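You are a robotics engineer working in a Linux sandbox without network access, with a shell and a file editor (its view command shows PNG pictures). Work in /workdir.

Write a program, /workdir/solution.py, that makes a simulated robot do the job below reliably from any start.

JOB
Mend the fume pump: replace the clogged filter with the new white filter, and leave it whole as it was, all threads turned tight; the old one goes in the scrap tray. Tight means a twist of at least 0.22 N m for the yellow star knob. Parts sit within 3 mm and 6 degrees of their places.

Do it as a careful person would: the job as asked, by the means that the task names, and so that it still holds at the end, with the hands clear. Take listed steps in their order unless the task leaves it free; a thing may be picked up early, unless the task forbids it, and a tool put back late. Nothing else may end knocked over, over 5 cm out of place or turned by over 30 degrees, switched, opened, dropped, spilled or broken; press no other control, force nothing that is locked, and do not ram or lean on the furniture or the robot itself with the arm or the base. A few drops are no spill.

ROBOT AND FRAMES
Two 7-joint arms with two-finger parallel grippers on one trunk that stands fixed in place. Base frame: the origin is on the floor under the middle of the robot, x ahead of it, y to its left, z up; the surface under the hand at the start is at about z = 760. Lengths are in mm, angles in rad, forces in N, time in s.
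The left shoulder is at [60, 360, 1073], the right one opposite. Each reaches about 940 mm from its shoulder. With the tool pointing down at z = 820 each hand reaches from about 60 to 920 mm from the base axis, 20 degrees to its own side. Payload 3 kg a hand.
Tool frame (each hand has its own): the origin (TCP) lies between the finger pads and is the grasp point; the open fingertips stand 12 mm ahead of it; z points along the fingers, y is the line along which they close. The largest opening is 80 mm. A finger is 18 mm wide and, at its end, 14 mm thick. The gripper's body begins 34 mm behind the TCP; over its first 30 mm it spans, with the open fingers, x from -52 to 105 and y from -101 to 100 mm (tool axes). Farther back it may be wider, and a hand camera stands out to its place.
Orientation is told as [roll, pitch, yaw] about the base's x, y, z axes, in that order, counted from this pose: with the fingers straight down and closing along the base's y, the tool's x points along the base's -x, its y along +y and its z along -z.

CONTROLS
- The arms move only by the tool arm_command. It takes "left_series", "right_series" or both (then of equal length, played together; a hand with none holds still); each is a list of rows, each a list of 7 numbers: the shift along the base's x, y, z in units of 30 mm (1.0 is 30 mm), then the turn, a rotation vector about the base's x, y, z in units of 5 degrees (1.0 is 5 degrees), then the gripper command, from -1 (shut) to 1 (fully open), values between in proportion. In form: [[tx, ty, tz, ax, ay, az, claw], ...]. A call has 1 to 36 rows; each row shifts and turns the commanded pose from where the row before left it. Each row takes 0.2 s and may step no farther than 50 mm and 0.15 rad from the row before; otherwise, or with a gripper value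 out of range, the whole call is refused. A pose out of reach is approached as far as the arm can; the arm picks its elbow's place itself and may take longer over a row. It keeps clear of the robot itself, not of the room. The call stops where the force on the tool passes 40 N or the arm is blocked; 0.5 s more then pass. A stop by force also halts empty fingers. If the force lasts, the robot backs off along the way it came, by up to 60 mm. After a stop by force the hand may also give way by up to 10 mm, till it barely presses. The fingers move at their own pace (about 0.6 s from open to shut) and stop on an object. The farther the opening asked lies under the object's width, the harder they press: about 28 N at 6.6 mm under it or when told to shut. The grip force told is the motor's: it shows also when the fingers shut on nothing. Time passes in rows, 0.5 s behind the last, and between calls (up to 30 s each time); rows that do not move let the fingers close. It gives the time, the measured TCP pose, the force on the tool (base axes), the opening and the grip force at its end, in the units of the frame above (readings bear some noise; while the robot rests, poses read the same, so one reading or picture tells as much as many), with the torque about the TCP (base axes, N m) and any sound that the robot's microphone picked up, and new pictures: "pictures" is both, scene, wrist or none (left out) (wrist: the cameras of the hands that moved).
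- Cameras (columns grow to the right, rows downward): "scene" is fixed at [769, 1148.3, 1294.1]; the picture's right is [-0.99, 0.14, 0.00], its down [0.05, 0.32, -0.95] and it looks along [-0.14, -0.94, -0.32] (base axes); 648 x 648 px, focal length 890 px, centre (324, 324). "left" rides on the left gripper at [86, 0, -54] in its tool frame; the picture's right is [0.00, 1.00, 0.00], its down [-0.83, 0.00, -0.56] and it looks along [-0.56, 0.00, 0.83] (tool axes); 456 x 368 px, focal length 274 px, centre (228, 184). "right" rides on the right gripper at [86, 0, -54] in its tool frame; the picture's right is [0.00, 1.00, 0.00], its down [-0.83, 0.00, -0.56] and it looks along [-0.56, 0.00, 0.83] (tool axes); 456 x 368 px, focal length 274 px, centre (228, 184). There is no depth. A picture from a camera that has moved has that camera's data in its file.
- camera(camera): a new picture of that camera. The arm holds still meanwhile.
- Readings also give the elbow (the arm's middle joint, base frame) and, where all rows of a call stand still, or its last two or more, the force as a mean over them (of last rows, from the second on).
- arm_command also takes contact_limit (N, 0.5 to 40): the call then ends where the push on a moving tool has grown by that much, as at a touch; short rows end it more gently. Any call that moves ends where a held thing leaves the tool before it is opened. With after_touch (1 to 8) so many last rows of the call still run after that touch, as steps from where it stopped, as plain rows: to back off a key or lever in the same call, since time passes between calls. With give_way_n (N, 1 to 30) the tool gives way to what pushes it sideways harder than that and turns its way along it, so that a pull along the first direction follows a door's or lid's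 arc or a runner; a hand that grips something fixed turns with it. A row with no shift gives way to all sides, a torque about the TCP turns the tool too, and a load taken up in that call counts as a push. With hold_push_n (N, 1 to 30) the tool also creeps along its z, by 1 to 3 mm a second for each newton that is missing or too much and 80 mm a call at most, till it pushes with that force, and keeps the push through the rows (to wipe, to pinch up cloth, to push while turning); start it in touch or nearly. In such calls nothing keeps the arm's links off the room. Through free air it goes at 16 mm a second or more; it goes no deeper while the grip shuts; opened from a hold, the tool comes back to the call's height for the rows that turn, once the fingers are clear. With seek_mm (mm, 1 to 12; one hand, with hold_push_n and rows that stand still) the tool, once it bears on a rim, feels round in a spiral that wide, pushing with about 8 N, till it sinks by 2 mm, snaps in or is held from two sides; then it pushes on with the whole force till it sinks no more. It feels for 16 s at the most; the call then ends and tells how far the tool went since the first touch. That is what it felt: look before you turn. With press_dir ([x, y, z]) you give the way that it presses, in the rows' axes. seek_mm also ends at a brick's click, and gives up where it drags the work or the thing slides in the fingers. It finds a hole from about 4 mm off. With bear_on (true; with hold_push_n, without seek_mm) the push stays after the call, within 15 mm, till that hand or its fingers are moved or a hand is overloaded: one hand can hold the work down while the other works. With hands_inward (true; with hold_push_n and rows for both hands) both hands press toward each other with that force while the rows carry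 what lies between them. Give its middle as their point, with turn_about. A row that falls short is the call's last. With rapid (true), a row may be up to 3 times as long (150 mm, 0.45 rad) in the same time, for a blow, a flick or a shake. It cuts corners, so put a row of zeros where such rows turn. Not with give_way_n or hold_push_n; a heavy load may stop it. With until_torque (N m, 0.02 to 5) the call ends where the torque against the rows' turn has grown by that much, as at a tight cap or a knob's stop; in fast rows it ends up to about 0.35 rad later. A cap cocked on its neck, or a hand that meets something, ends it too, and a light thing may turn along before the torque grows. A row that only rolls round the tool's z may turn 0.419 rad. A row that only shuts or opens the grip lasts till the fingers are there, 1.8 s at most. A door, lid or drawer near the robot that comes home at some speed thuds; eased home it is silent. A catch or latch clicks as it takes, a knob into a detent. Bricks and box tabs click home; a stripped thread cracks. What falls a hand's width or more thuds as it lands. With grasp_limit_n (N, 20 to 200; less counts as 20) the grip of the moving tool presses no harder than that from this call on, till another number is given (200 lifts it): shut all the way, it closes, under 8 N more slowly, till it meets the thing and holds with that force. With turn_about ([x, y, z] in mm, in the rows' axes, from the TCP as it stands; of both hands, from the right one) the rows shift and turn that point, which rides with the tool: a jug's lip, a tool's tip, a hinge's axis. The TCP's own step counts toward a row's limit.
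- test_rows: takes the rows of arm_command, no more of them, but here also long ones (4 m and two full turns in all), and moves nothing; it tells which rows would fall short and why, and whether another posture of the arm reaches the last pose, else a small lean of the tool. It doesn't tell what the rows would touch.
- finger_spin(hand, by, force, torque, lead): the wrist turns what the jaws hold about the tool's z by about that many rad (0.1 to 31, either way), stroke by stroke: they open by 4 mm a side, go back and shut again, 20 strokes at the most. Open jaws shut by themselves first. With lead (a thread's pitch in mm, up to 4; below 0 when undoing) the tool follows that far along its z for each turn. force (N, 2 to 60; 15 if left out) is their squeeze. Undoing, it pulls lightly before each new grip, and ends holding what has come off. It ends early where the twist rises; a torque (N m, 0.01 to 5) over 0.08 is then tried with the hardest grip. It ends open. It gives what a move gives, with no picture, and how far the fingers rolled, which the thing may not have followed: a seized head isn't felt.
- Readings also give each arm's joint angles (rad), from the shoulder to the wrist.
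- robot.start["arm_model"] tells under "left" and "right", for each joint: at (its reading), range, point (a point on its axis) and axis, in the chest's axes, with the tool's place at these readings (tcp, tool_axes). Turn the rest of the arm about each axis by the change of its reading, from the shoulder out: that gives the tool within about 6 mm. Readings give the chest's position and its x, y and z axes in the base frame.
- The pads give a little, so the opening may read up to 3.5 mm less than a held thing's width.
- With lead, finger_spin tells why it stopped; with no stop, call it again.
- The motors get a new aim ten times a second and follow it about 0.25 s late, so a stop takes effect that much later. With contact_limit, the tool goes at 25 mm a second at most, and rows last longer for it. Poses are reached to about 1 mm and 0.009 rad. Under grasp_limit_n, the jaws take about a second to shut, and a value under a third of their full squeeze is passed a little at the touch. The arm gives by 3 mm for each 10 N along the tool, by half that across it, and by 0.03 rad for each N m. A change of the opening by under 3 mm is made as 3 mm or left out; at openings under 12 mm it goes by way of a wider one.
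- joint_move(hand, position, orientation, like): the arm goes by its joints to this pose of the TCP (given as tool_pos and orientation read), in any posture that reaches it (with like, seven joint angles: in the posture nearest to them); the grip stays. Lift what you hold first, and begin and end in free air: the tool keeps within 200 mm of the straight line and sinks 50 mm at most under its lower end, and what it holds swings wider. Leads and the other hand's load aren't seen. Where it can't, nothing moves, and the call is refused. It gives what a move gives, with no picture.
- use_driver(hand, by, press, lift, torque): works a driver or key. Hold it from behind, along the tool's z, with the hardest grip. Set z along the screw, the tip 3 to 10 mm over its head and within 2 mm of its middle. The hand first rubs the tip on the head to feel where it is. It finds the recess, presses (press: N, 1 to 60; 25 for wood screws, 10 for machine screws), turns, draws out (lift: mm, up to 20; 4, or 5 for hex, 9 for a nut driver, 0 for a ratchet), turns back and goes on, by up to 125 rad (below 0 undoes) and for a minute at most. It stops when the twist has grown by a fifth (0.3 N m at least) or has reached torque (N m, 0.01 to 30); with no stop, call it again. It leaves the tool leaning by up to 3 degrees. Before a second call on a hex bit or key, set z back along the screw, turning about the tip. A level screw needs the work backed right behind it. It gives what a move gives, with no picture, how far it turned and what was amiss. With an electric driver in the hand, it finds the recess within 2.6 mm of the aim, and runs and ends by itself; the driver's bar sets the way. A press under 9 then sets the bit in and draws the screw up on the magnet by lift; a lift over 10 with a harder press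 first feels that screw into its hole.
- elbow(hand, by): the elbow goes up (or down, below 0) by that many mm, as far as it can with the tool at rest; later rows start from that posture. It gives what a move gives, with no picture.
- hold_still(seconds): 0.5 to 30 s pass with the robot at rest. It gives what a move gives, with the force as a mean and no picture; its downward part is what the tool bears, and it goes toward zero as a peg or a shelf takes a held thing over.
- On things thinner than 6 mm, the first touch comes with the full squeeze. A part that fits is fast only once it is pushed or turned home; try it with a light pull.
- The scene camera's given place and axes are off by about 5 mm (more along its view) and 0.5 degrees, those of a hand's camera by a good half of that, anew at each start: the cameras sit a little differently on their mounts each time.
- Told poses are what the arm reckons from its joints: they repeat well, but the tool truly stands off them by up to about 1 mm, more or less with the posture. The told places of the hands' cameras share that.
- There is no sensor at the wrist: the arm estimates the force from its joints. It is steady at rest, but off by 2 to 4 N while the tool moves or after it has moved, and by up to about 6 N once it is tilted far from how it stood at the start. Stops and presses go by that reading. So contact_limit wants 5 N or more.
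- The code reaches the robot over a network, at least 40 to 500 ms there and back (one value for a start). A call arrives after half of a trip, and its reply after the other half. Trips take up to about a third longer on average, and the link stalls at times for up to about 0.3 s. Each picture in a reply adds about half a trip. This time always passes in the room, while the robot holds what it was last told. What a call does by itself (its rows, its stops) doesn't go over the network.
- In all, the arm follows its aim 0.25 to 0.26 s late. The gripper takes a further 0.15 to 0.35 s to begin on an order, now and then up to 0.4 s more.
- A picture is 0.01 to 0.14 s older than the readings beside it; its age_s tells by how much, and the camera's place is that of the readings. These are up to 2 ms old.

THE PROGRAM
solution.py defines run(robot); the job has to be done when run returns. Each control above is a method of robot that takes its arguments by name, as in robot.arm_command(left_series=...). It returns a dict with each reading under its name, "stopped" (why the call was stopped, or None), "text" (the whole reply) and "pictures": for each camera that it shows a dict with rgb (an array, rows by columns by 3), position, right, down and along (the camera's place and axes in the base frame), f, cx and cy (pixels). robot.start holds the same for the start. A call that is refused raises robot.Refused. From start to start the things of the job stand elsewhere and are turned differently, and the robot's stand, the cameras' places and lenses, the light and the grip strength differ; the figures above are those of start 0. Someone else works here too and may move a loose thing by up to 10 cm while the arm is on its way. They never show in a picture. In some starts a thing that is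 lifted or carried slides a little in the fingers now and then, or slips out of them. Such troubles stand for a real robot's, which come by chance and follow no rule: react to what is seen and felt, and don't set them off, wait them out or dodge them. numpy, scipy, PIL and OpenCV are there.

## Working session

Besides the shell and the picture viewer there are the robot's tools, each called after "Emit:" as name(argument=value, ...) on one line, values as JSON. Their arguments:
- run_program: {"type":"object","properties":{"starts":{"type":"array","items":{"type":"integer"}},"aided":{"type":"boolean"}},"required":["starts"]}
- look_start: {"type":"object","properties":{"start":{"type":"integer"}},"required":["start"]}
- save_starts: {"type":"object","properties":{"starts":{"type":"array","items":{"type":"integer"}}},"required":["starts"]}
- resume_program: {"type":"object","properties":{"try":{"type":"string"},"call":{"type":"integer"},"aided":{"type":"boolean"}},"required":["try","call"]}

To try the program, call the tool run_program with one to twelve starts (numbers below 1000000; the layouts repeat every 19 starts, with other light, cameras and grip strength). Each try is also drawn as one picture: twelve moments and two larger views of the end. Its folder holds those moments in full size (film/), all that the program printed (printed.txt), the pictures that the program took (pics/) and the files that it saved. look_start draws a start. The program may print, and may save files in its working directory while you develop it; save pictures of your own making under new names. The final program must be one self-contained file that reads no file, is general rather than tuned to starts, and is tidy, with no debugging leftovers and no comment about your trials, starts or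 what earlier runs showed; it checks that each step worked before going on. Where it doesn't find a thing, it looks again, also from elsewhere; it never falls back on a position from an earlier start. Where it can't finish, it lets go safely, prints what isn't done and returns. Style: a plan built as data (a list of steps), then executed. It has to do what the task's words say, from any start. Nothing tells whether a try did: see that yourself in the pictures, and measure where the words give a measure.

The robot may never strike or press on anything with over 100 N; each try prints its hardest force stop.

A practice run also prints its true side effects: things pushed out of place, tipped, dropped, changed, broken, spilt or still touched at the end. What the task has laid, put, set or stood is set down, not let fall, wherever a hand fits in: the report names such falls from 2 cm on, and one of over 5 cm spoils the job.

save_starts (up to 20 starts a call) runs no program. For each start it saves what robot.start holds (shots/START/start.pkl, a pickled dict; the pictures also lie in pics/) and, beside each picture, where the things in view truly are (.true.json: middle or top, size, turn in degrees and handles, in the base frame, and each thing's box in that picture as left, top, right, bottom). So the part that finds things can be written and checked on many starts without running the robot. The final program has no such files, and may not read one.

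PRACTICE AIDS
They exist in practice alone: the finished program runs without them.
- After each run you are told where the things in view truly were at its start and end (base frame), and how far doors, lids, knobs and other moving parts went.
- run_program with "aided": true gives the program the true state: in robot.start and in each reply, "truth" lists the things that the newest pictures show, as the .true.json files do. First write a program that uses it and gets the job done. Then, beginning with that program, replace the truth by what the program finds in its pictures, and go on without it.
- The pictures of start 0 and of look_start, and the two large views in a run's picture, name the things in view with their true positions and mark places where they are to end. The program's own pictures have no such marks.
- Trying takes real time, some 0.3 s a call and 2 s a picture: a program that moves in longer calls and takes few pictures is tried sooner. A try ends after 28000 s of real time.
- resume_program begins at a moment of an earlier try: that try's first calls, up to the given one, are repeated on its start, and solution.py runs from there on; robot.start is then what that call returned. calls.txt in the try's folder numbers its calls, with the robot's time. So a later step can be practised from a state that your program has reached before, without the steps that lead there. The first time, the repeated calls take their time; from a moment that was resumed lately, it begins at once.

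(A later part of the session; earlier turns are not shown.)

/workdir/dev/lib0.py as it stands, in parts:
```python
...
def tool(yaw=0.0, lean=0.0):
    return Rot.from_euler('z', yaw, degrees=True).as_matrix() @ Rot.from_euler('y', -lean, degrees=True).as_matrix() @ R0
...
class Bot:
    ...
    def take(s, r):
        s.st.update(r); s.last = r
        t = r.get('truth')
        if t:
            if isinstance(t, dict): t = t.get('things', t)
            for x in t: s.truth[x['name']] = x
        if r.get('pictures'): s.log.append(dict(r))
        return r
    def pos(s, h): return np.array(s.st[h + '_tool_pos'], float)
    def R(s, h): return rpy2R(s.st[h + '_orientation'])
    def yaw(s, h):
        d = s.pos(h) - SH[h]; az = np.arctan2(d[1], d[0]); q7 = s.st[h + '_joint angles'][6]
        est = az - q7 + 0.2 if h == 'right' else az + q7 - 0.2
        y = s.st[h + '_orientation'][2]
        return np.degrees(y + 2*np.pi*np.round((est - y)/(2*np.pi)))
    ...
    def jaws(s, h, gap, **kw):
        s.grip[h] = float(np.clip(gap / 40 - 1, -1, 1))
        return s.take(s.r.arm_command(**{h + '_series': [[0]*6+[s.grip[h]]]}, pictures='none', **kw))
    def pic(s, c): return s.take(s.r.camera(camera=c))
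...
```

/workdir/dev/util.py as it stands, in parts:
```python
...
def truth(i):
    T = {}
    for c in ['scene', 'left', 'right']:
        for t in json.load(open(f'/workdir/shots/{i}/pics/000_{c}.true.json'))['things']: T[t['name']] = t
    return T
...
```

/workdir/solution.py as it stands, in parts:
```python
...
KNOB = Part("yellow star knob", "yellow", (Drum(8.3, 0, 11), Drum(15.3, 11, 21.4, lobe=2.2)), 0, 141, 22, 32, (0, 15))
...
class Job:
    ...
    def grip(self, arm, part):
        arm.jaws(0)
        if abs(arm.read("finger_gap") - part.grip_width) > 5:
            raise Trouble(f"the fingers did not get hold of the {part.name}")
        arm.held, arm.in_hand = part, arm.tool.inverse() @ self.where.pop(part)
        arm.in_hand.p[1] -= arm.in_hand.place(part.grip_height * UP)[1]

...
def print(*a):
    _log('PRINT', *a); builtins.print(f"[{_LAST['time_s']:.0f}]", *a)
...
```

```bash
cd /workdir/dev; cat e1.py e2.py; tail -45 ../runs/006_start3/log.txt | cut -c1-220; grep -v TRUE ../runs/002_start3/printed.txt | cut -c1-250 | head -60
```

```text
def run(robot):
    b = Bot(robot)
    print(type(robot.start.get('truth')), robot.start.get('truth'))
    k = np.array(b.truth['yellow star knob']['centre'])
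    h = 'right'
    yaw = 30
    for dz in (150, 80, 40):
        b.move(h, k + [0, 0, dz], tool(yaw), pics='wrist'); b.show(h, 'above')
    print(b.last['text'])
    print(b.last.keys())
    # side views
    u = np.array([np.cos(np.radians(yaw)), np.sin(np.radians(yaw)), 0])
    b.move(h, k - 60*u + [0, 0, 30], tool(yaw, 20), pics='wrist'); b.show(h, 'side')
    b.move(h, k - 60*u + [0, 0, 0], tool(yaw, 45), pics='both'); b.show(h, 'side')
    b.move(h, k - 60*u + [0, 0, 40], tool(yaw, 20)); b.show(h, 'side')
    b.move(h, k + [0, 0, 50], tool(0)); b.show(h, 'above')
    b.move(h, k + [0, 0, 12], tool(0), step=10, pics='both'); b.show(h, 'at')
    b.jaws(h, 0); b.show(h, 'shut'); print(b.last['text'])
    for i in range(8):
        r = b.take(robot.finger_spin(hand=h, by=-3.0, force=20, lead=-1.25))
        print(r['text']); b.show(h, 'spin')
        b.pic('scene'); b.tr('yellow star knob', 'fume pump')
def run(robot):
    b = Bot(robot)
    h = 'right'
    b.grip[h] = 54.5/40-1
    k = np.array([585., 20, 0])
    b.move(h, k + [0, 0, 925], tool(-60)); b.show(h, 'at')
    for i in range(4):
        r = b.take(robot.finger_spin(hand=h, by=-25.0, force=15, lead=-1.0))
        print(r['text'].split('chest axes')[1]); b.show(h, 'spin')
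        b.pic('scene'); b.tr('yellow star knob')
        if r[h + '_grip_force'] > 3: break
    b.pic(h)
[611.7] step p=[585.1, 19.2, 919.7] yaw=91.4 F=[-2.5, -1.2, 1.6] T=[-0.02, -0.3, 0.44] gap=31.0 gf=32.0 
[612.7] step p=[585.1, 19.2, 919.6] yaw=88.3 F=[-1.3, 1.2, 0.9] T=[-0.07, -0.48, 0.29] gap=31.0 gf=31.7 
     true [585.0, 20.0, 912.0] -32.0 [585.0, 57.0, 836.0] -90.0
[614.2] step p=[585.1, 19.2, 919.6] yaw=85.3 F=[-0.8, 1.3, 0.6] T=[-0.18, -0.42, 0.43] gap=31.0 gf=31.7 
[615.3] step p=[585.0, 19.2, 919.6] yaw=82.4 F=[-0.2, 2.2, 0.3] T=[-0.24, -0.32, 0.51] gap=31.0 gf=31.7 
[616.3] step p=[585.0, 19.2, 919.6] yaw=79.4 F=[-0.9, -0.2, 0.7] T=[0.1, -0.01, 0.39] gap=31.0 gf=32.1 
     true [585.0, 20.0, 912.0] -41.0 [585.0, 57.0, 836.0] -90.0
     true [585.0, 20.0, 912.0] -41.0 [585.0, 57.0, 836.0] -90.0
[618.8] open p=[585.1, 19.2, 919.7] yaw=78.7 F=[-0.4, 0.9, 0.4] T=[-0.15, -0.21, -0.05] gap=46.0 gf=0.0 
     true [585.0, 20.0, 912.0] -41.0 [585.0, 57.0, 836.0] -90.0
[620.9] grip p=[585.0, 19.2, 919.6] yaw=78.7 F=[0.5, 2.9, 0.5] T=[-0.04, -0.07, -0.03] gap=31.0 gf=32.3 
[621.9] undo p=[585.0, 19.2, 919.6] yaw=80.1 F=[-0.6, 1.4, 1.2] T=[-0.38, 0.04, -0.24] gap=31.0 gf=31.9 
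     true [585.0, 20.0, 912.0] -39.0 [585.0, 57.0, 836.0] -90.0
[623.5] undo p=[585.0, 19.2, 919.6] yaw=82.0 F=[-0.2, 1.3, 0.3] T=[-0.48, 0.05, -0.39] gap=31.0 gf=32.5 
[624.5] undo p=[585.1, 19.2, 919.6] yaw=84.2 F=[-0.2, 1.8, 0.8] T=[-0.15, -0.24, -0.2] gap=31.0 gf=32.2 
[625.5] undo p=[585.1, 19.2, 919.6] yaw=86.1 F=[0.8, 1.2, 0.4] T=[-0.25, 0.2, -0.28] gap=31.0 gf=32.1 
     true [585.0, 20.0, 912.0] -34.0 [585.0, 57.0, 836.0] -90.0
[627.2] undo p=[585.1, 19.2, 919.6] yaw=88.2 F=[2.7, 5.0, 0.2] T=[-0.27, -0.19, -0.14] gap=31.0 gf=31.8 
[628.2] undo p=[585.0, 19.3, 919.6] yaw=90.3 F=[-2.7, 0.1, 1.5] T=[0.08, -0.17, -0.08] gap=31.0 gf=32.1 
[629.2] undo p=[585.0, 19.3, 919.6] yaw=92.3 F=[-1.8, -2.6, 1.8] T=[0.12, 0.11, -0.22] gap=31.0 gf=31.9 
     true [585.0, 20.0, 912.0] -28.0 [585.0, 57.0, 836.0] -90.0
[630.8] undo p=[585.0, 19.3, 919.6] yaw=94.3 F=[0.0, 2.2, 1.1] T=[-0.3, -0.23, -0.24] gap=31.0 gf=32.3 
[631.9] undo p=[585.0, 19.3, 919.6] yaw=96.4 F=[0.3, 1.9, 0.4] T=[-0.07, -0.33, -0.06] gap=31.0 gf=32.1 
[632.9] undo p=[585.0, 19.3, 919.7] yaw=98.3 F=[2.7, 3.6, 0.5] T=[-0.33, -0.04, -0.23] gap=31.0 gf=31.7 
     true [585.0, 20.0, 912.0] -22.0 [585.0, 57.0, 836.0] -90.0
[634.6] undo p=[585.0, 19.3, 919.7] yaw=100.4 F=[0.3, 2.4, 0.9] T=[0.04, -0.35, 0.16] gap=31.0 gf=31.9 
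[635.7] undo p=[585.0, 19.3, 919.7] yaw=102.5 F=[1.5, 3.7, 0.4] T=[-0.44, -0.03, 0.09] gap=31.0 gf=32.0 
[637.2] undo p=[585.3, 19.6, 919.8] yaw=162.7 F=[-0.4, 2.6, 0.9] T=[-0.23, -0.27, 0.11] gap=31.0 gf=32.0 
     true [585.0, 20.0, 912.0] 42.0 [585.0, 57.0, 836.0] -90.0
[653.6] spin p=[584.4, 20.0, 919.1] yaw=129.8 F=[0.1, 0.1, 0.0] T=[0.0, -0.1, -0.05] gap=48.1 gf=0.0 fingers rolled: 1.536
strokes: 3
stopped: the twist at the wrist rose to the torque asked for
     true [585.0, 20.0, 912.0] -51.0 [585.0, 57.0, 836.0] -89.0
[655.8] grip p=[584.4, 20.0, 919.1] yaw=129.7 F=[-1.4, -3.1, 1.7] T=[0.46, -0.02, -0.14] gap=31.0 gf=32.3 
[656.9] undo p=[584.4, 19.8, 919.0] yaw=131.0 F=[2.0, 4.7, 0.4] T=[-0.04, -0.24, -0.18] gap=31.0 gf=32.0 
[658.0] undo p=[584.4, 19.7, 919.0] yaw=132.9 F=[0.1, 0.8, 0.8] T=[-0.6, 0.04, -0.49] gap=31.0 gf=32.6 
[659.0] undo p=[584.2, 19.5, 918.9] yaw=135.0 F=[-1.0, -4.0, 2.9] T=[-0.03, 0.33, -0.44] gap=30.8 gf=32.0 
[660.0] undo p=[584.5, 19.2, 918.8] yaw=136.9 F=[-1.8, -4.5, 3.4] T=[0.29, 0.13, -0.36] gap=30.8 gf=31.6 
[661.0] undo p=[584.4, 19.0, 918.7] yaw=139.0 F=[0.2, 4.2, 0.9] T=[-0.53, -0.14, -0.38] gap=30.8 gf=32.1 
[662.0] undo p=[585.2, 19.5, 918.5] yaw=140.9 F=[0.0, -2.4, 1.0] T=[-0.59, 0.07, -0.41] gap=30.8 gf=32.1 
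[663.1] undo p=[585.1, 20.0, 918.5] yaw=143.4 F=[3.3, 4.0, 1.0] T=[-0.58, -0.13, -0.04] gap=30.8 gf=32.2 
[664.2] undo p=[585.3, 20.1, 918.7] yaw=145.2 F=[1.8, 3.4, 0.1] T=[-0.61, -0.07, -0.28] gap=30.8 gf=31.9 
[665.2] undo p=[585.4, 20.3, 918.6] yaw=147.3 F=[1.3, -3.6, 0.7] T=[0.3, 0.04, -0.13] gap=30.8 gf=31.4 
[666.3] undo p=[585.0, 20.1, 918.6] yaw=149.1 F=[-1.2, -0.4, 0.5] T=[0.4, -0.34, -0.1] gap=30.8 gf=31.8 
     true [585.0, 20.0, 912.0] -32.0 [581.0, 56.0, 836.0] -83.0
<class 'list'> [{'name': 'white filter', 'centre': [489.0, -95.0, 782.0], 'size': [52.0, 52.0, 44.0], 'yaw': 102.0, 'tilt': 0, 'foot_top_z': [760.0, 804.0]}, {'name': 'clamp disc', 'centre': [585.0, 20.0, 877.0], 'size': [44.0, 44.0, 14.0], 'yaw': -9
[2.2] above right p=[584.7, 20.1, 1061.6] o=[0.0, 0.004, 0.526] F=[-0.5, 0.4, 0.1] T=[-0.04, -0.13, 0.11] gap=80.0 gf=0.0 q=[0.421, 0.323, 0.237, 1.67, -0.08, 1.164, 0.154] stop=None
[3.9] above right p=[585.3, 20.2, 992.5] o=[0.002, -0.007, 0.522] F=[0.8, 0.5, 0.0] T=[-0.12, 0.09, 0.0] gap=80.0 gf=0.1 q=[0.422, 0.38, 0.229, 1.77, -0.099, 0.997, 0.168] stop=None
[5.2] above right p=[585.1, 19.3, 951.2] o=[-0.005, 0.0, 0.522] F=[0.4, 1.2, 0.9] T=[-0.07, 0.15, 0.04] gap=80.0 gf=0.0 q=[0.429, 0.433, 0.22, 1.801, -0.122, 0.92, 0.182] stop=None
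time_s: 5.2
left_tool_pos: [475.1, 203.2, 1100.9]
left_orientation: [0.0, 0.002, 0.0]
left_force: [-1.2, -0.3, -1.0]
left_ft_torque: [-0.01, -0.16, -0.03]
left_finger_gap: 80.0
left_grip_force: 0.0
left_joint angles: [0.204, -0.339, 0.143, 2.349, 0.052, 1.131, 0.318]
left_elbow: [30.0, 354.1, 1397.9]
right_tool_pos: [585.1, 19.3, 951.2]
right_orientation: [-0.005, 0.0, 0.522]
right_force: [0.4, 1.2, 0.9]
right_ft_torque: [-0.07, 0.15, 0.04]
right_finger_gap: 80.0
right_grip_force: 0.0
right_joint angles: [0.429, 0.433, 0.22, 1.801, -0.122, 0.92, 0.182]
right_elbow: [240.0, -258.1, 1325.9]
right joints allow a turn about the tool's z of: [1.92, -4.189]
chest position: [0.1, -0.0, 1072.9]
chest axes: [[1.0, 0.0, 0.0001], [0.0, 1.0, 0.0], [-0.0001, 0.0, 1.0]]
dict_keys(['stopped', 'text', 'time_s', 'left_tool_pos', 'left_orientation', 'left_force', 'left_ft_torque', 'left_finger_gap', 'left_grip_force', 'left_joint angles', 'left_elbow', 'right_tool_pos', 'right_orientation', 'right_force', 'right_ft_torq
[6.9] side right p=[532.7, -10.2, 941.9] o=[0.007, -0.351, 0.525] F=[-1.3, 1.0, -0.7] T=[-0.09, -0.08, -0.1] gap=80.0 gf=0.0 q=[0.433, 0.195, 0.192, 2.314, -0.213, 0.291, 0.279] stop=None
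[9.1] side right p=[532.7, -8.9, 912.8] o=[-0.002, -0.782, 0.522] F=[-0.8, -0.4, 0.9] T=[-0.02, 0.02, -0.01] gap=80.0 gf=0.0 q=[1.51, 0.59, -1.016, 2.423, -0.623, -0.534, 0.951] stop=None
[11.4] side right p=[533.5, -10.9, 951.4] o=[0.002, -0.344, 0.524] F=[-0.2, 0.8, 0.2] T=[-0.08, 0.06, -0.13] gap=80.0 gf=0.1 q=[0.272, 0.185, 0.349, 2.302, -0.272, 0.332, 0.321] stop=None
[13.5] above right p=[585.0, 20.0, 962.5] o=[-0.005, -0.005, 0.004] F=[0.0, 1.0, 0.3] T=[-0.17, -0.06, 0.06] gap=80.0 gf=0.1 q=[0.368, 0.426, 0.291, 1.791, -0.155, 0.946, 0.721] stop=None
[15.1] at right p=[584.8, 20.3, 924.2] o=[-0.002, 0.005, -0.007] F=[0.4, 0.1, -0.9] T=[0.03, 0.01, 0.06] gap=80.0 gf=0.1 q=[0.375, 0.483, 0.279, 1.81, -0.166, 0.878, 0.737] stop=None
[17.1] shut right p=[584.9, 19.8, 924.4] o=[-0.003, 0.005, -0.007] F=[0.4, -1.9, -0.6] T=[0.07, -0.01, 0.03] gap=35.1 gf=32.5 q=[0.375, 0.482, 0.279, 1.81, -0.166, 0.878, 0.738] stop=None
time_s: 17.1
left_tool_pos: [475.2, 203.2, 1100.9]
left_orientation: [0.0, 0.002, 0.0]
left_force: [0.3, -1.7, -0.7]
left_mean force: [0.24, -1.74, -0.71]
left_ft_torque: [0.17, -0.07, -0.15]
left_finger_gap: 80.0
left_grip_force: 0.0
left_joint angles: [0.204, -0.339, 0.143, 2.349, 0.052, 1.131, 0.318]
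left_elbow: [30.0, 354.1, 1398.0]
right_tool_pos: [584.9, 19.8, 924.4]
right_orientation: [-0.003, 0.005, -0.007]
right_force: [0.4, -1.9, -0.6]
right_mean force: [0.43, -0.83, -0.68]
right_ft_torque: [0.07, -0.01, 0.03]
right_finger_gap: 35.1
right_grip_force: 32.5
right_joint angles: [0.375, 0.482, 0.279, 1.81, -0.166, 0.878, 0.738]
right_elbow: [253.0, -259.7, 1316.0]
right joints allow a turn about the tool's z of: [1.396, -4.887]
chest position: [0.2, -0.0, 1072.9]
chest axes: [[1.0, 0.0, 0.0], [0.0, 1.0, 0.0], [0.0, 0.0, 1.0]]
time_s: 27.9
left_tool_pos: [475.2, 203.3, 1100.9]
left_orientation: [0.0, 0.004, 0.0]
left_force: [0.2, -1.7, -0.6]
left_mean force: [0.27, -1.73, -0.67]
left_ft_torque: [0.18, -0.08, -0.15]
left_finger_gap: 80.0
```

```bash
cd /workdir/dev; cat > e6.py <<'EOF'
def go(b, robot):
    h = 'right'
    K = np.array(b.truth[KNOB]['centre'], float); kyaw = b.truth[KNOB]['yaw']
    def S(tag):
        st = b.st
        print(f"[{st['time_s']:.1f}] {tag} p={st[h+'_tool_pos']} o={np.round(np.degrees(st[h+'_orientation'][:2]),1).tolist()} yaw={b.yaw(h):.1f} F={st[h+'_force']} Tz={st[h+'_ft_torque'][2]} gap={st[h+'_finger_gap']} {(b.last['stopped'] or '')[:60]} {b.last['text'].split('chest axes')[1].split(']]')[1].strip()[:200]!r}")
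    def T():
        b.pic(h); t = b.truth[KNOB]; p = b.truth['fume pump']; print('     true', t['centre'], t['yaw'], t['tilt'], p['centre'], p['yaw'], p['tilt'])
    cmd = dict(p=b.pos(h), R=b.R(h), yaw=b.yaw(h))
    def to(p=None, yaw=None, rate=7.5, step=40, **kw):
        p = cmd['p'] if p is None else np.array(p, float); yaw = cmd['yaw'] if yaw is None else yaw
        n = int(max(1, np.ceil(np.linalg.norm(p - cmd['p']) / step), np.ceil(abs(yaw - cmd['yaw']) / rate)))
        rows = []; Rp = cmd['R']
        for i in range(1, n + 1):
            Rn = tool(cmd['yaw'] + (yaw - cmd['yaw']) * i / n)
            rows.append(list((p - cmd['p']) / n / 30) + list(Rot.from_matrix(Rn @ Rp.T).as_rotvec(degrees=True) / 5) + [b.grip[h]]); Rp = Rn
        cmd.update(p=p, R=Rp, yaw=yaw)
        return b.rows(h, rows, **kw)
    y0 = (kyaw + 30 + 45) % 60 - 45
    G = np.array([K[0], K[1], 923.0])
    mode = {735: 'stiff', 635: 'plain', 685: 'give', 585: 'spin'}[int(round(K[0]))]
    print(mode, K, kyaw, y0)
    b.grip[h] = 58/40-1
    if mode != 'stiff': G[0] += 1.0
    to(G + [0, 0, 50], y0); S('over'); to(G, step=10); S('at'); b.jaws(h, 0); S('grip'); T()
    if mode == 'stiff':
        for ax in (0, 1):
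            for d in (1, 2, 3, 4, 5, 0, -2, -4, 0):
                q = G.copy(); q[ax] += d; to(q); S(f'ax{ax} {d}')
                if abs(d) >= 4: T()
        q = G + [0, 3, 0]; to(q); S('y3'); b.jaws(h, 48); S('open'); to(); S('zero'); to(q + [0, 0, .05]); S('tiny'); to(G); S('back'); T()
        for z in (1, 2, 3, 0):
            if z == 1: b.jaws(h, 0)
            to(G + [0, 0, z]); S(f'z {z}')
        for z in (-1, -2, -3, -4, 0):
            to(G + [0, 0, z]); S(f'z {z}')
        to(G - [0, 0, 8], step=2, contact_limit=6); S('touch'); print(b.last['text'])
        b.rows(h, [[0]*6+[-1]]); S('zero'); b.rows(h, [[0,0,0.003,0,0,0,-1]]); S('tiny')
    elif mode in ('plain', 'give'):
        kw = dict(give_way_n=2) if mode == 'give' else {}
        for i in range(5):
            for k in range(2 if i < 2 else 1):
                a = 120 if i < 2 else 240
                to(cmd['p'] + [0, 0, a/360 * (mode == 'plain')], cmd['yaw'] + a, rate=23, **kw); S('stroke')
            T()
            b.jaws(h, 48); S('open'); to(None, cmd['yaw'] - 240, rate=23); S('back'); b.jaws(h, 0); S('grip')
    else:
        for i in range(2):
            b.take(robot.finger_spin(hand=h, by=-9.0, force=20, lead=-1.0)); S('spin'); T()
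EOF
cat lib0.py e6.py > ../solution.py
```

```text
(no output)
```

Emit:
run_program(starts=[0,1,8,3], aided=true)

```text
start 0: the program crashed; ended at 0 s after 0 calls; force stops 0; side effects: none; picture: runs/009_start0/film.png
truly, at the start (base frame, mm): white filter middle [681.0, -156.0, 782.0], turned 121.0 degrees; clamp disc middle [735.0, 20.0, 877.0], turned -90.0 degrees; clear cover middle [735.0, 20.0, 861.0], turned -90.0 degrees; yellow star knob middle [735.0, 20.0, 912.0], turned -90.0 degrees; clogged filter middle [735.0, 20.0, 848.0], turned -90.0 degrees; scrap tray top [765.0, 265.0, 762.0], turned -90.0 degrees; marker pen middle [865.0, -300.0, 769.0], turned -94.0 degrees; hex key middle [865.0, -140.0, 762.0], turned -85.0 degrees; fume pump middle [735.0, 57.0, 836.0], turned -90.0 degrees; pasted lamp board middle [930.0, -280.0, 762.0], turned -98.0 degrees
truly, at the end (base frame, mm): white filter middle [681.0, -156.0, 782.0], turned 121.0 degrees; clamp disc middle [735.0, 20.0, 877.0], turned -90.0 degrees; clear cover middle [735.0, 20.0, 861.0], turned -90.0 degrees; yellow star knob middle [735.0, 20.0, 912.0], turned -90.0 degrees; clogged filter middle [735.0, 20.0, 848.0], turned -90.0 degrees; scrap tray top [765.0, 265.0, 762.0], turned -90.0 degrees; marker pen middle [865.0, -300.0, 769.0], turned -94.0 degrees; hex key middle [865.0, -140.0, 762.0], turned -85.0 degrees; fume pump middle [735.0, 57.0, 836.0], turned -90.0 degrees; pasted lamp board middle [930.0, -280.0, 762.0], turned -98.0 degrees
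Traceback (most recent call last):
KeyError: 'run'

start 1: the program crashed; ended at 0 s after 0 calls; force stops 0; side effects: none; picture: runs/009_start1/film.png
truly, at the start (base frame, mm): white filter middle [564.0, -106.0, 782.0], turned 4.0 degrees; clamp disc middle [635.0, 20.0, 877.0], turned -90.0 degrees; clear cover middle [635.0, 20.0, 861.0], turned -90.0 degrees; yellow star knob middle [635.0, 20.0, 912.0], turned -90.0 degrees; clogged filter middle [635.0, 20.0, 848.0], turned -90.0 degrees; scrap tray top [665.0, 265.0, 762.0], turned -90.0 degrees; scrap tray middle [665.0, 265.0, 770.0], turned -90.0 degrees; parts scale tare button middle [784.0, 405.0, 779.0], slid to -0.0 (shut 0.0, open 2.0); cross screwdriver middle [775.0, 260.0, 772.0], turned -87.0 degrees; fume pump middle [635.0, 57.0, 836.0], turned -90.0 degrees; pliers middle [842.0, 270.0, 768.0], turned -96.0 degrees
truly, at the end (base frame, mm): white filter middle [564.0, -106.0, 782.0], turned 4.0 degrees; clamp disc middle [635.0, 20.0, 877.0], turned -90.0 degrees; clear cover middle [635.0, 20.0, 861.0], turned -90.0 degrees; yellow star knob middle [635.0, 20.0, 912.0], turned -90.0 degrees; clogged filter middle [635.0, 20.0, 848.0], turned -90.0 degrees; scrap tray top [665.0, 265.0, 762.0], turned -90.0 degrees; scrap tray middle [665.0, 265.0, 770.0], turned -90.0 degrees; parts scale tare button middle [784.0, 405.0, 779.0], slid to -0.0 (shut 0.0, open 2.0); cross screwdriver middle [775.0, 260.0, 772.0], turned -87.0 degrees; fume pump middle [635.0, 57.0, 836.0], turned -90.0 degrees; pliers middle [842.0, 270.0, 768.0], turned -96.0 degrees
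truly, parts that move: parts scale tare button slides from 0 (shut) to 2 (open) mm: -0 at the start, -0 to -0 on the way, -0 at the end
Traceback (most recent call last):
KeyError: 'run'

start 8: the program crashed; ended at 0 s after 0 calls; force stops 0; side effects: none; picture: runs/009_start8/film.png
truly, at the start (base frame, mm): white filter middle [733.0, -190.0, 782.0], turned 110.0 degrees; clamp disc middle [685.0, 20.0, 877.0], turned -90.0 degrees; clear cover middle [685.0, 20.0, 861.0], turned -90.0 degrees; yellow star knob middle [685.0, 20.0, 912.0], turned -90.0 degrees; clogged filter middle [685.0, 20.0, 848.0], turned -90.0 degrees; scrap tray top [715.0, 265.0, 762.0], turned -90.0 degrees; scrap tray middle [715.0, 265.0, 770.0], turned -90.0 degrees; marker pen middle [815.0, -300.0, 769.0], turned -94.0 degrees; hex key middle [815.0, -140.0, 762.0], turned -85.0 degrees; fume pump middle [685.0, 57.0, 836.0], turned -90.0 degrees
truly, at the end (base frame, mm): white filter middle [733.0, -190.0, 782.0], turned 110.0 degrees; clamp disc middle [685.0, 20.0, 877.0], turned -90.0 degrees; clear cover middle [685.0, 20.0, 861.0], turned -90.0 degrees; yellow star knob middle [685.0, 20.0, 912.0], turned -90.0 degrees; clogged filter middle [685.0, 20.0, 848.0], turned -90.0 degrees; scrap tray top [715.0, 265.0, 762.0], turned -90.0 degrees; scrap tray middle [715.0, 265.0, 770.0], turned -90.0 degrees; marker pen middle [815.0, -300.0, 769.0], turned -94.0 degrees; hex key middle [815.0, -140.0, 762.0], turned -85.0 degrees; fume pump middle [685.0, 57.0, 836.0], turned -90.0 degrees
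Traceback (most recent call last):
KeyError: 'run'

start 3: the program crashed; ended at 0 s after 0 calls; force stops 0; side effects: none; picture: runs/009_start3/film.png
truly, at the start (base frame, mm): white filter middle [489.0, -95.0, 782.0], turned 102.0 degrees; clamp disc middle [585.0, 20.0, 877.0], turned -90.0 degrees; clear cover middle [585.0, 20.0, 861.0], turned -90.0 degrees; yellow star knob middle [585.0, 20.0, 912.0], turned -90.0 degrees; clogged filter middle [585.0, 20.0, 848.0], turned -90.0 degrees; scrap tray top [615.0, 265.0, 762.0], turned -90.0 degrees; fume pump middle [585.0, 57.0, 836.0], turned -90.0 degrees; hex key middle [715.0, -140.0, 762.0], turned -85.0 degrees; scrap tray middle [615.0, 265.0, 770.0], turned -90.0 degrees; marker pen middle [715.0, -300.0, 769.0], turned -94.0 degrees; cooling tray middle [800.0, -80.0, 768.0], turned -90.0 degrees; pasted lamp board middle [780.0, -280.0, 762.0], turned -98.0 degrees; cross screwdriver middle [725.0, 260.0, 772.0], turned -87.0 degrees; reflow plate dial middle [867.0, -278.0, 785.0], turned to 0.0 degrees (shut 0.0, open 120.0); bolt middle [778.0, 38.0, 768.0], turned 28.0 degrees; nut middle [747.0, 131.0, 765.0], turned -90.0 degrees
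truly, at the end (base frame, mm): white filter middle [489.0, -95.0, 782.0], turned 102.0 degrees; clamp disc middle [585.0, 20.0, 877.0], turned -90.0 degrees; clear cover middle [585.0, 20.0, 861.0], turned -90.0 degrees; yellow star knob middle [585.0, 20.0, 912.0], turned -90.0 degrees; clogged filter middle [585.0, 20.0, 848.0], turned -90.0 degrees; scrap tray top [615.0, 265.0, 762.0], turned -90.0 degrees; fume pump middle [585.0, 57.0, 836.0], turned -90.0 degrees; hex key middle [715.0, -140.0, 762.0], turned -85.0 degrees; scrap tray middle [615.0, 265.0, 770.0], turned -90.0 degrees; marker pen middle [715.0, -300.0, 769.0], turned -94.0 degrees; cooling tray middle [800.0, -80.0, 768.0], turned -90.0 degrees; pasted lamp board middle [780.0, -280.0, 762.0], turned -98.0 degrees; cross screwdriver middle [725.0, 260.0, 772.0], turned -87.0 degrees; reflow plate dial middle [867.0, -278.0, 785.0], turned to 0.0 degrees (shut 0.0, open 120.0); bolt middle [778.0, 38.0, 768.0], turned 28.0 degrees; nut middle [747.0, 131.0, 765.0], turned -90.0 degrees
truly, parts that move: reflow plate dial turns from 0 (shut) to 120 (open) degrees: 0 at the start, 0 to 0 on the way, 0 at the end
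Traceback (most recent call last):
KeyError: 'run'
```

```bash
cd /workdir/dev; cat > run0.py <<'EOF'
KNOB = 'yellow star knob'
def run(robot):
    import sys, traceback
    b = Bot(robot)
    old = sys.stdout; sys.stdout = open('log.txt', 'w')
    try: go(b, robot)
    except Exception: print(traceback.format_exc())
    finally: sys.stdout.close(); sys.stdout = old
EOF
cat lib0.py run0.py e6.py > ../solution.py
```

```text
(no output)
```

Emit:
run_program(starts=[0,1,8,3], aided=true)

```text
start 0: the program ran to its end; ended at 39 s after 47 calls; force stops 0; side effects: pump knob is still touched; picture: runs/010_start0/film.png
truly, at the start (base frame, mm): white filter middle [681.0, -156.0, 782.0], turned 121.0 degrees; clamp disc middle [735.0, 20.0, 877.0], turned -90.0 degrees; clear cover middle [735.0, 20.0, 861.0], turned -90.0 degrees; yellow star knob middle [735.0, 20.0, 912.0], turned -90.0 degrees; clogged filter middle [735.0, 20.0, 848.0], turned -90.0 degrees; scrap tray top [765.0, 265.0, 762.0], turned -90.0 degrees; marker pen middle [865.0, -300.0, 769.0], turned -94.0 degrees; hex key middle [865.0, -140.0, 762.0], turned -85.0 degrees; fume pump middle [735.0, 57.0, 836.0], turned -90.0 degrees; pasted lamp board middle [930.0, -280.0, 762.0], turned -98.0 degrees
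truly, at the end (base frame, mm): white filter middle [681.0, -156.0, 782.0], turned 121.0 degrees; clamp disc middle [735.0, 20.0, 877.0], turned -90.0 degrees; clear cover middle [735.0, 20.0, 861.0], turned -90.0 degrees; yellow star knob middle [735.0, 20.0, 912.0], turned -90.0 degrees; clogged filter middle [735.0, 20.0, 848.0], turned -90.0 degrees; scrap tray top [765.0, 265.0, 762.0], turned -90.0 degrees; fume pump middle [735.0, 57.0, 836.0], turned -90.0 degrees; nut middle [893.0, 103.0, 765.0], turned -50.0 degrees; nut middle [908.0, 72.0, 765.0], turned -30.0 degrees; bolt middle [928.0, 38.0, 768.0], turned 28.0 degrees; nut middle [902.0, 116.0, 765.0], turned -70.0 degrees; nut middle [897.0, 131.0, 765.0], turned -90.0 degrees; fixings tray middle [930.0, 80.0, 769.0], turned -90.0 degrees; hex key middle [865.0, -140.0, 762.0], turned -85.0 degrees; bolt middle [944.0, 95.0, 768.0], turned 13.0 degrees; bolt middle [957.0, 62.0, 768.0], turned -62.0 degrees

start 1: the program ran to its end; ended at 56 s after 31 calls; force stops 0; side effects: pump knob is still touched; picture: runs/010_start1/film.png
truly, at the start (base frame, mm): white filter middle [564.0, -106.0, 782.0], turned 4.0 degrees; clamp disc middle [635.0, 20.0, 877.0], turned -90.0 degrees; clear cover middle [635.0, 20.0, 861.0], turned -90.0 degrees; yellow star knob middle [635.0, 20.0, 912.0], turned -90.0 degrees; clogged filter middle [635.0, 20.0, 848.0], turned -90.0 degrees; scrap tray top [665.0, 265.0, 762.0], turned -90.0 degrees; scrap tray middle [665.0, 265.0, 770.0], turned -90.0 degrees; parts scale tare button middle [784.0, 405.0, 779.0], slid to -0.0 (shut 0.0, open 2.0); cross screwdriver middle [775.0, 260.0, 772.0], turned -87.0 degrees; fume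 pump middle [635.0, 57.0, 836.0], turned -90.0 degrees; pliers middle [842.0, 270.0, 768.0], turned -96.0 degrees
truly, at the end (base frame, mm): white filter middle [564.0, -106.0, 782.0], turned 4.0 degrees; clamp disc middle [637.0, 19.0, 877.0], turned -89.0 degrees; clear cover middle [637.0, 19.0, 861.0], turned -89.0 degrees; yellow star knob middle [637.0, 19.0, 915.0], turned 35.0 degrees; clogged filter middle [637.0, 19.0, 848.0], turned -89.0 degrees; scrap tray top [665.0, 265.0, 762.0], turned -90.0 degrees; fume pump middle [636.0, 56.0, 836.0], turned -89.0 degrees; nut middle [808.0, 72.0, 765.0], turned -30.0 degrees; bolt middle [828.0, 38.0, 768.0], turned 28.0 degrees; nut middle [802.0, 116.0, 765.0], turned -70.0 degrees; nut middle [797.0, 131.0, 765.0], turned -90.0 degrees; fixings tray middle [830.0, 80.0, 769.0], turned -90.0 degrees; hex key middle [765.0, -140.0, 762.0], turned -85.0 degrees; bolt middle [844.0, 95.0, 768.0], turned 13.0 degrees; bolt middle [857.0, 62.0, 768.0], turned -62.0 degrees; bolt middle [851.0, 122.0, 768.0], turned -16.0 degrees
truly, parts that move: parts scale tare button slides from 0 (shut) to 2 (open) mm: -0 at the start, -0 to -0 on the way, -0 at the end

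start 8: the program ran to its end; ended at 58 s after 31 calls; force stops 0; side effects: pump knob is still touched; picture: runs/010_start8/film.png
truly, at the start (base frame, mm): white filter middle [733.0, -190.0, 782.0], turned 110.0 degrees; clamp disc middle [685.0, 20.0, 877.0], turned -90.0 degrees; clear cover middle [685.0, 20.0, 861.0], turned -90.0 degrees; yellow star knob middle [685.0, 20.0, 912.0], turned -90.0 degrees; clogged filter middle [685.0, 20.0, 848.0], turned -90.0 degrees; scrap tray top [715.0, 265.0, 762.0], turned -90.0 degrees; scrap tray middle [715.0, 265.0, 770.0], turned -90.0 degrees; marker pen middle [815.0, -300.0, 769.0], turned -94.0 degrees; hex key middle [815.0, -140.0, 762.0], turned -85.0 degrees; fume pump middle [685.0, 57.0, 836.0], turned -90.0 degrees
truly, at the end (base frame, mm): white filter middle [733.0, -190.0, 782.0], turned 110.0 degrees; clamp disc middle [685.0, 20.0, 877.0], turned -90.0 degrees; clear cover middle [685.0, 20.0, 861.0], turned -90.0 degrees; yellow star knob middle [685.0, 20.0, 915.0], turned 30.0 degrees; clogged filter middle [685.0, 20.0, 848.0], turned -90.0 degrees; scrap tray top [715.0, 265.0, 762.0], turned -90.0 degrees; fume pump middle [685.0, 57.0, 836.0], turned -90.0 degrees; nut middle [843.0, 103.0, 765.0], turned -50.0 degrees; nut middle [858.0, 72.0, 765.0], turned -30.0 degrees; bolt middle [878.0, 38.0, 768.0], turned 28.0 degrees; nut middle [852.0, 116.0, 765.0], turned -70.0 degrees; nut middle [847.0, 131.0, 765.0], turned -90.0 degrees; fixings tray middle [880.0, 80.0, 769.0], turned -90.0 degrees; hex key middle [815.0, -140.0, 762.0], turned -85.0 degrees; bolt middle [894.0, 95.0, 768.0], turned 13.0 degrees; bolt middle [907.0, 62.0, 768.0],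 turned -62.0 degrees

start 3: the program ran to its end; ended at 97 s after 8 calls; force stops 0; side effects: none; picture: runs/010_start3/film.png
truly, at the start (base frame, mm): white filter middle [489.0, -95.0, 782.0], turned 102.0 degrees; clamp disc middle [585.0, 20.0, 877.0], turned -90.0 degrees; clear cover middle [585.0, 20.0, 861.0], turned -90.0 degrees; yellow star knob middle [585.0, 20.0, 912.0], turned -90.0 degrees; clogged filter middle [585.0, 20.0, 848.0], turned -90.0 degrees; scrap tray top [615.0, 265.0, 762.0], turned -90.0 degrees; fume pump middle [585.0, 57.0, 836.0], turned -90.0 degrees; hex key middle [715.0, -140.0, 762.0], turned -85.0 degrees; scrap tray middle [615.0, 265.0, 770.0], turned -90.0 degrees; marker pen middle [715.0, -300.0, 769.0], turned -94.0 degrees; cooling tray middle [800.0, -80.0, 768.0], turned -90.0 degrees; pasted lamp board middle [780.0, -280.0, 762.0], turned -98.0 degrees; cross screwdriver middle [725.0, 260.0, 772.0], turned -87.0 degrees; reflow plate dial middle [867.0, -278.0, 785.0], turned to 0.0 degrees (shut 0.0, open 120.0); bolt middle [778.0, 38.0, 768.0], turned 28.0 degrees; nut middle [747.0, 131.0, 765.0], turned -90.0 degrees
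truly, at the end (base frame, mm): white filter middle [489.0, -95.0, 782.0], turned 102.0 degrees; clamp disc middle [585.0, 20.0, 877.0], turned -90.0 degrees; clear cover middle [585.0, 20.0, 861.0], turned -90.0 degrees; yellow star knob middle [585.0, 20.0, 915.0], turned -138.0 degrees; clogged filter middle [585.0, 20.0, 848.0], turned -90.0 degrees; scrap tray top [615.0, 265.0, 762.0], turned -90.0 degrees; fume pump middle [585.0, 57.0, 836.0], turned -90.0 degrees; nut middle [743.0, 103.0, 765.0], turned -50.0 degrees; nut middle [758.0, 72.0, 765.0], turned -30.0 degrees; bolt middle [778.0, 38.0, 768.0], turned 28.0 degrees; nut middle [752.0, 116.0, 765.0], turned -70.0 degrees; fixings tray middle [780.0, 80.0, 769.0], turned -90.0 degrees; hex key middle [715.0, -140.0, 762.0], turned -85.0 degrees; bolt middle [794.0, 95.0, 768.0], turned 13.0 degrees; bolt middle [807.0, 62.0, 768.0], turned -62.0 degrees; bolt middle [801.0, 122.0, 768.0], turned -16.0 degrees
truly, parts that move: reflow plate dial turns from 0 (shut) to 120 (open) degrees: 0 at the start, 0 to 0 on the way, 0 at the end
```

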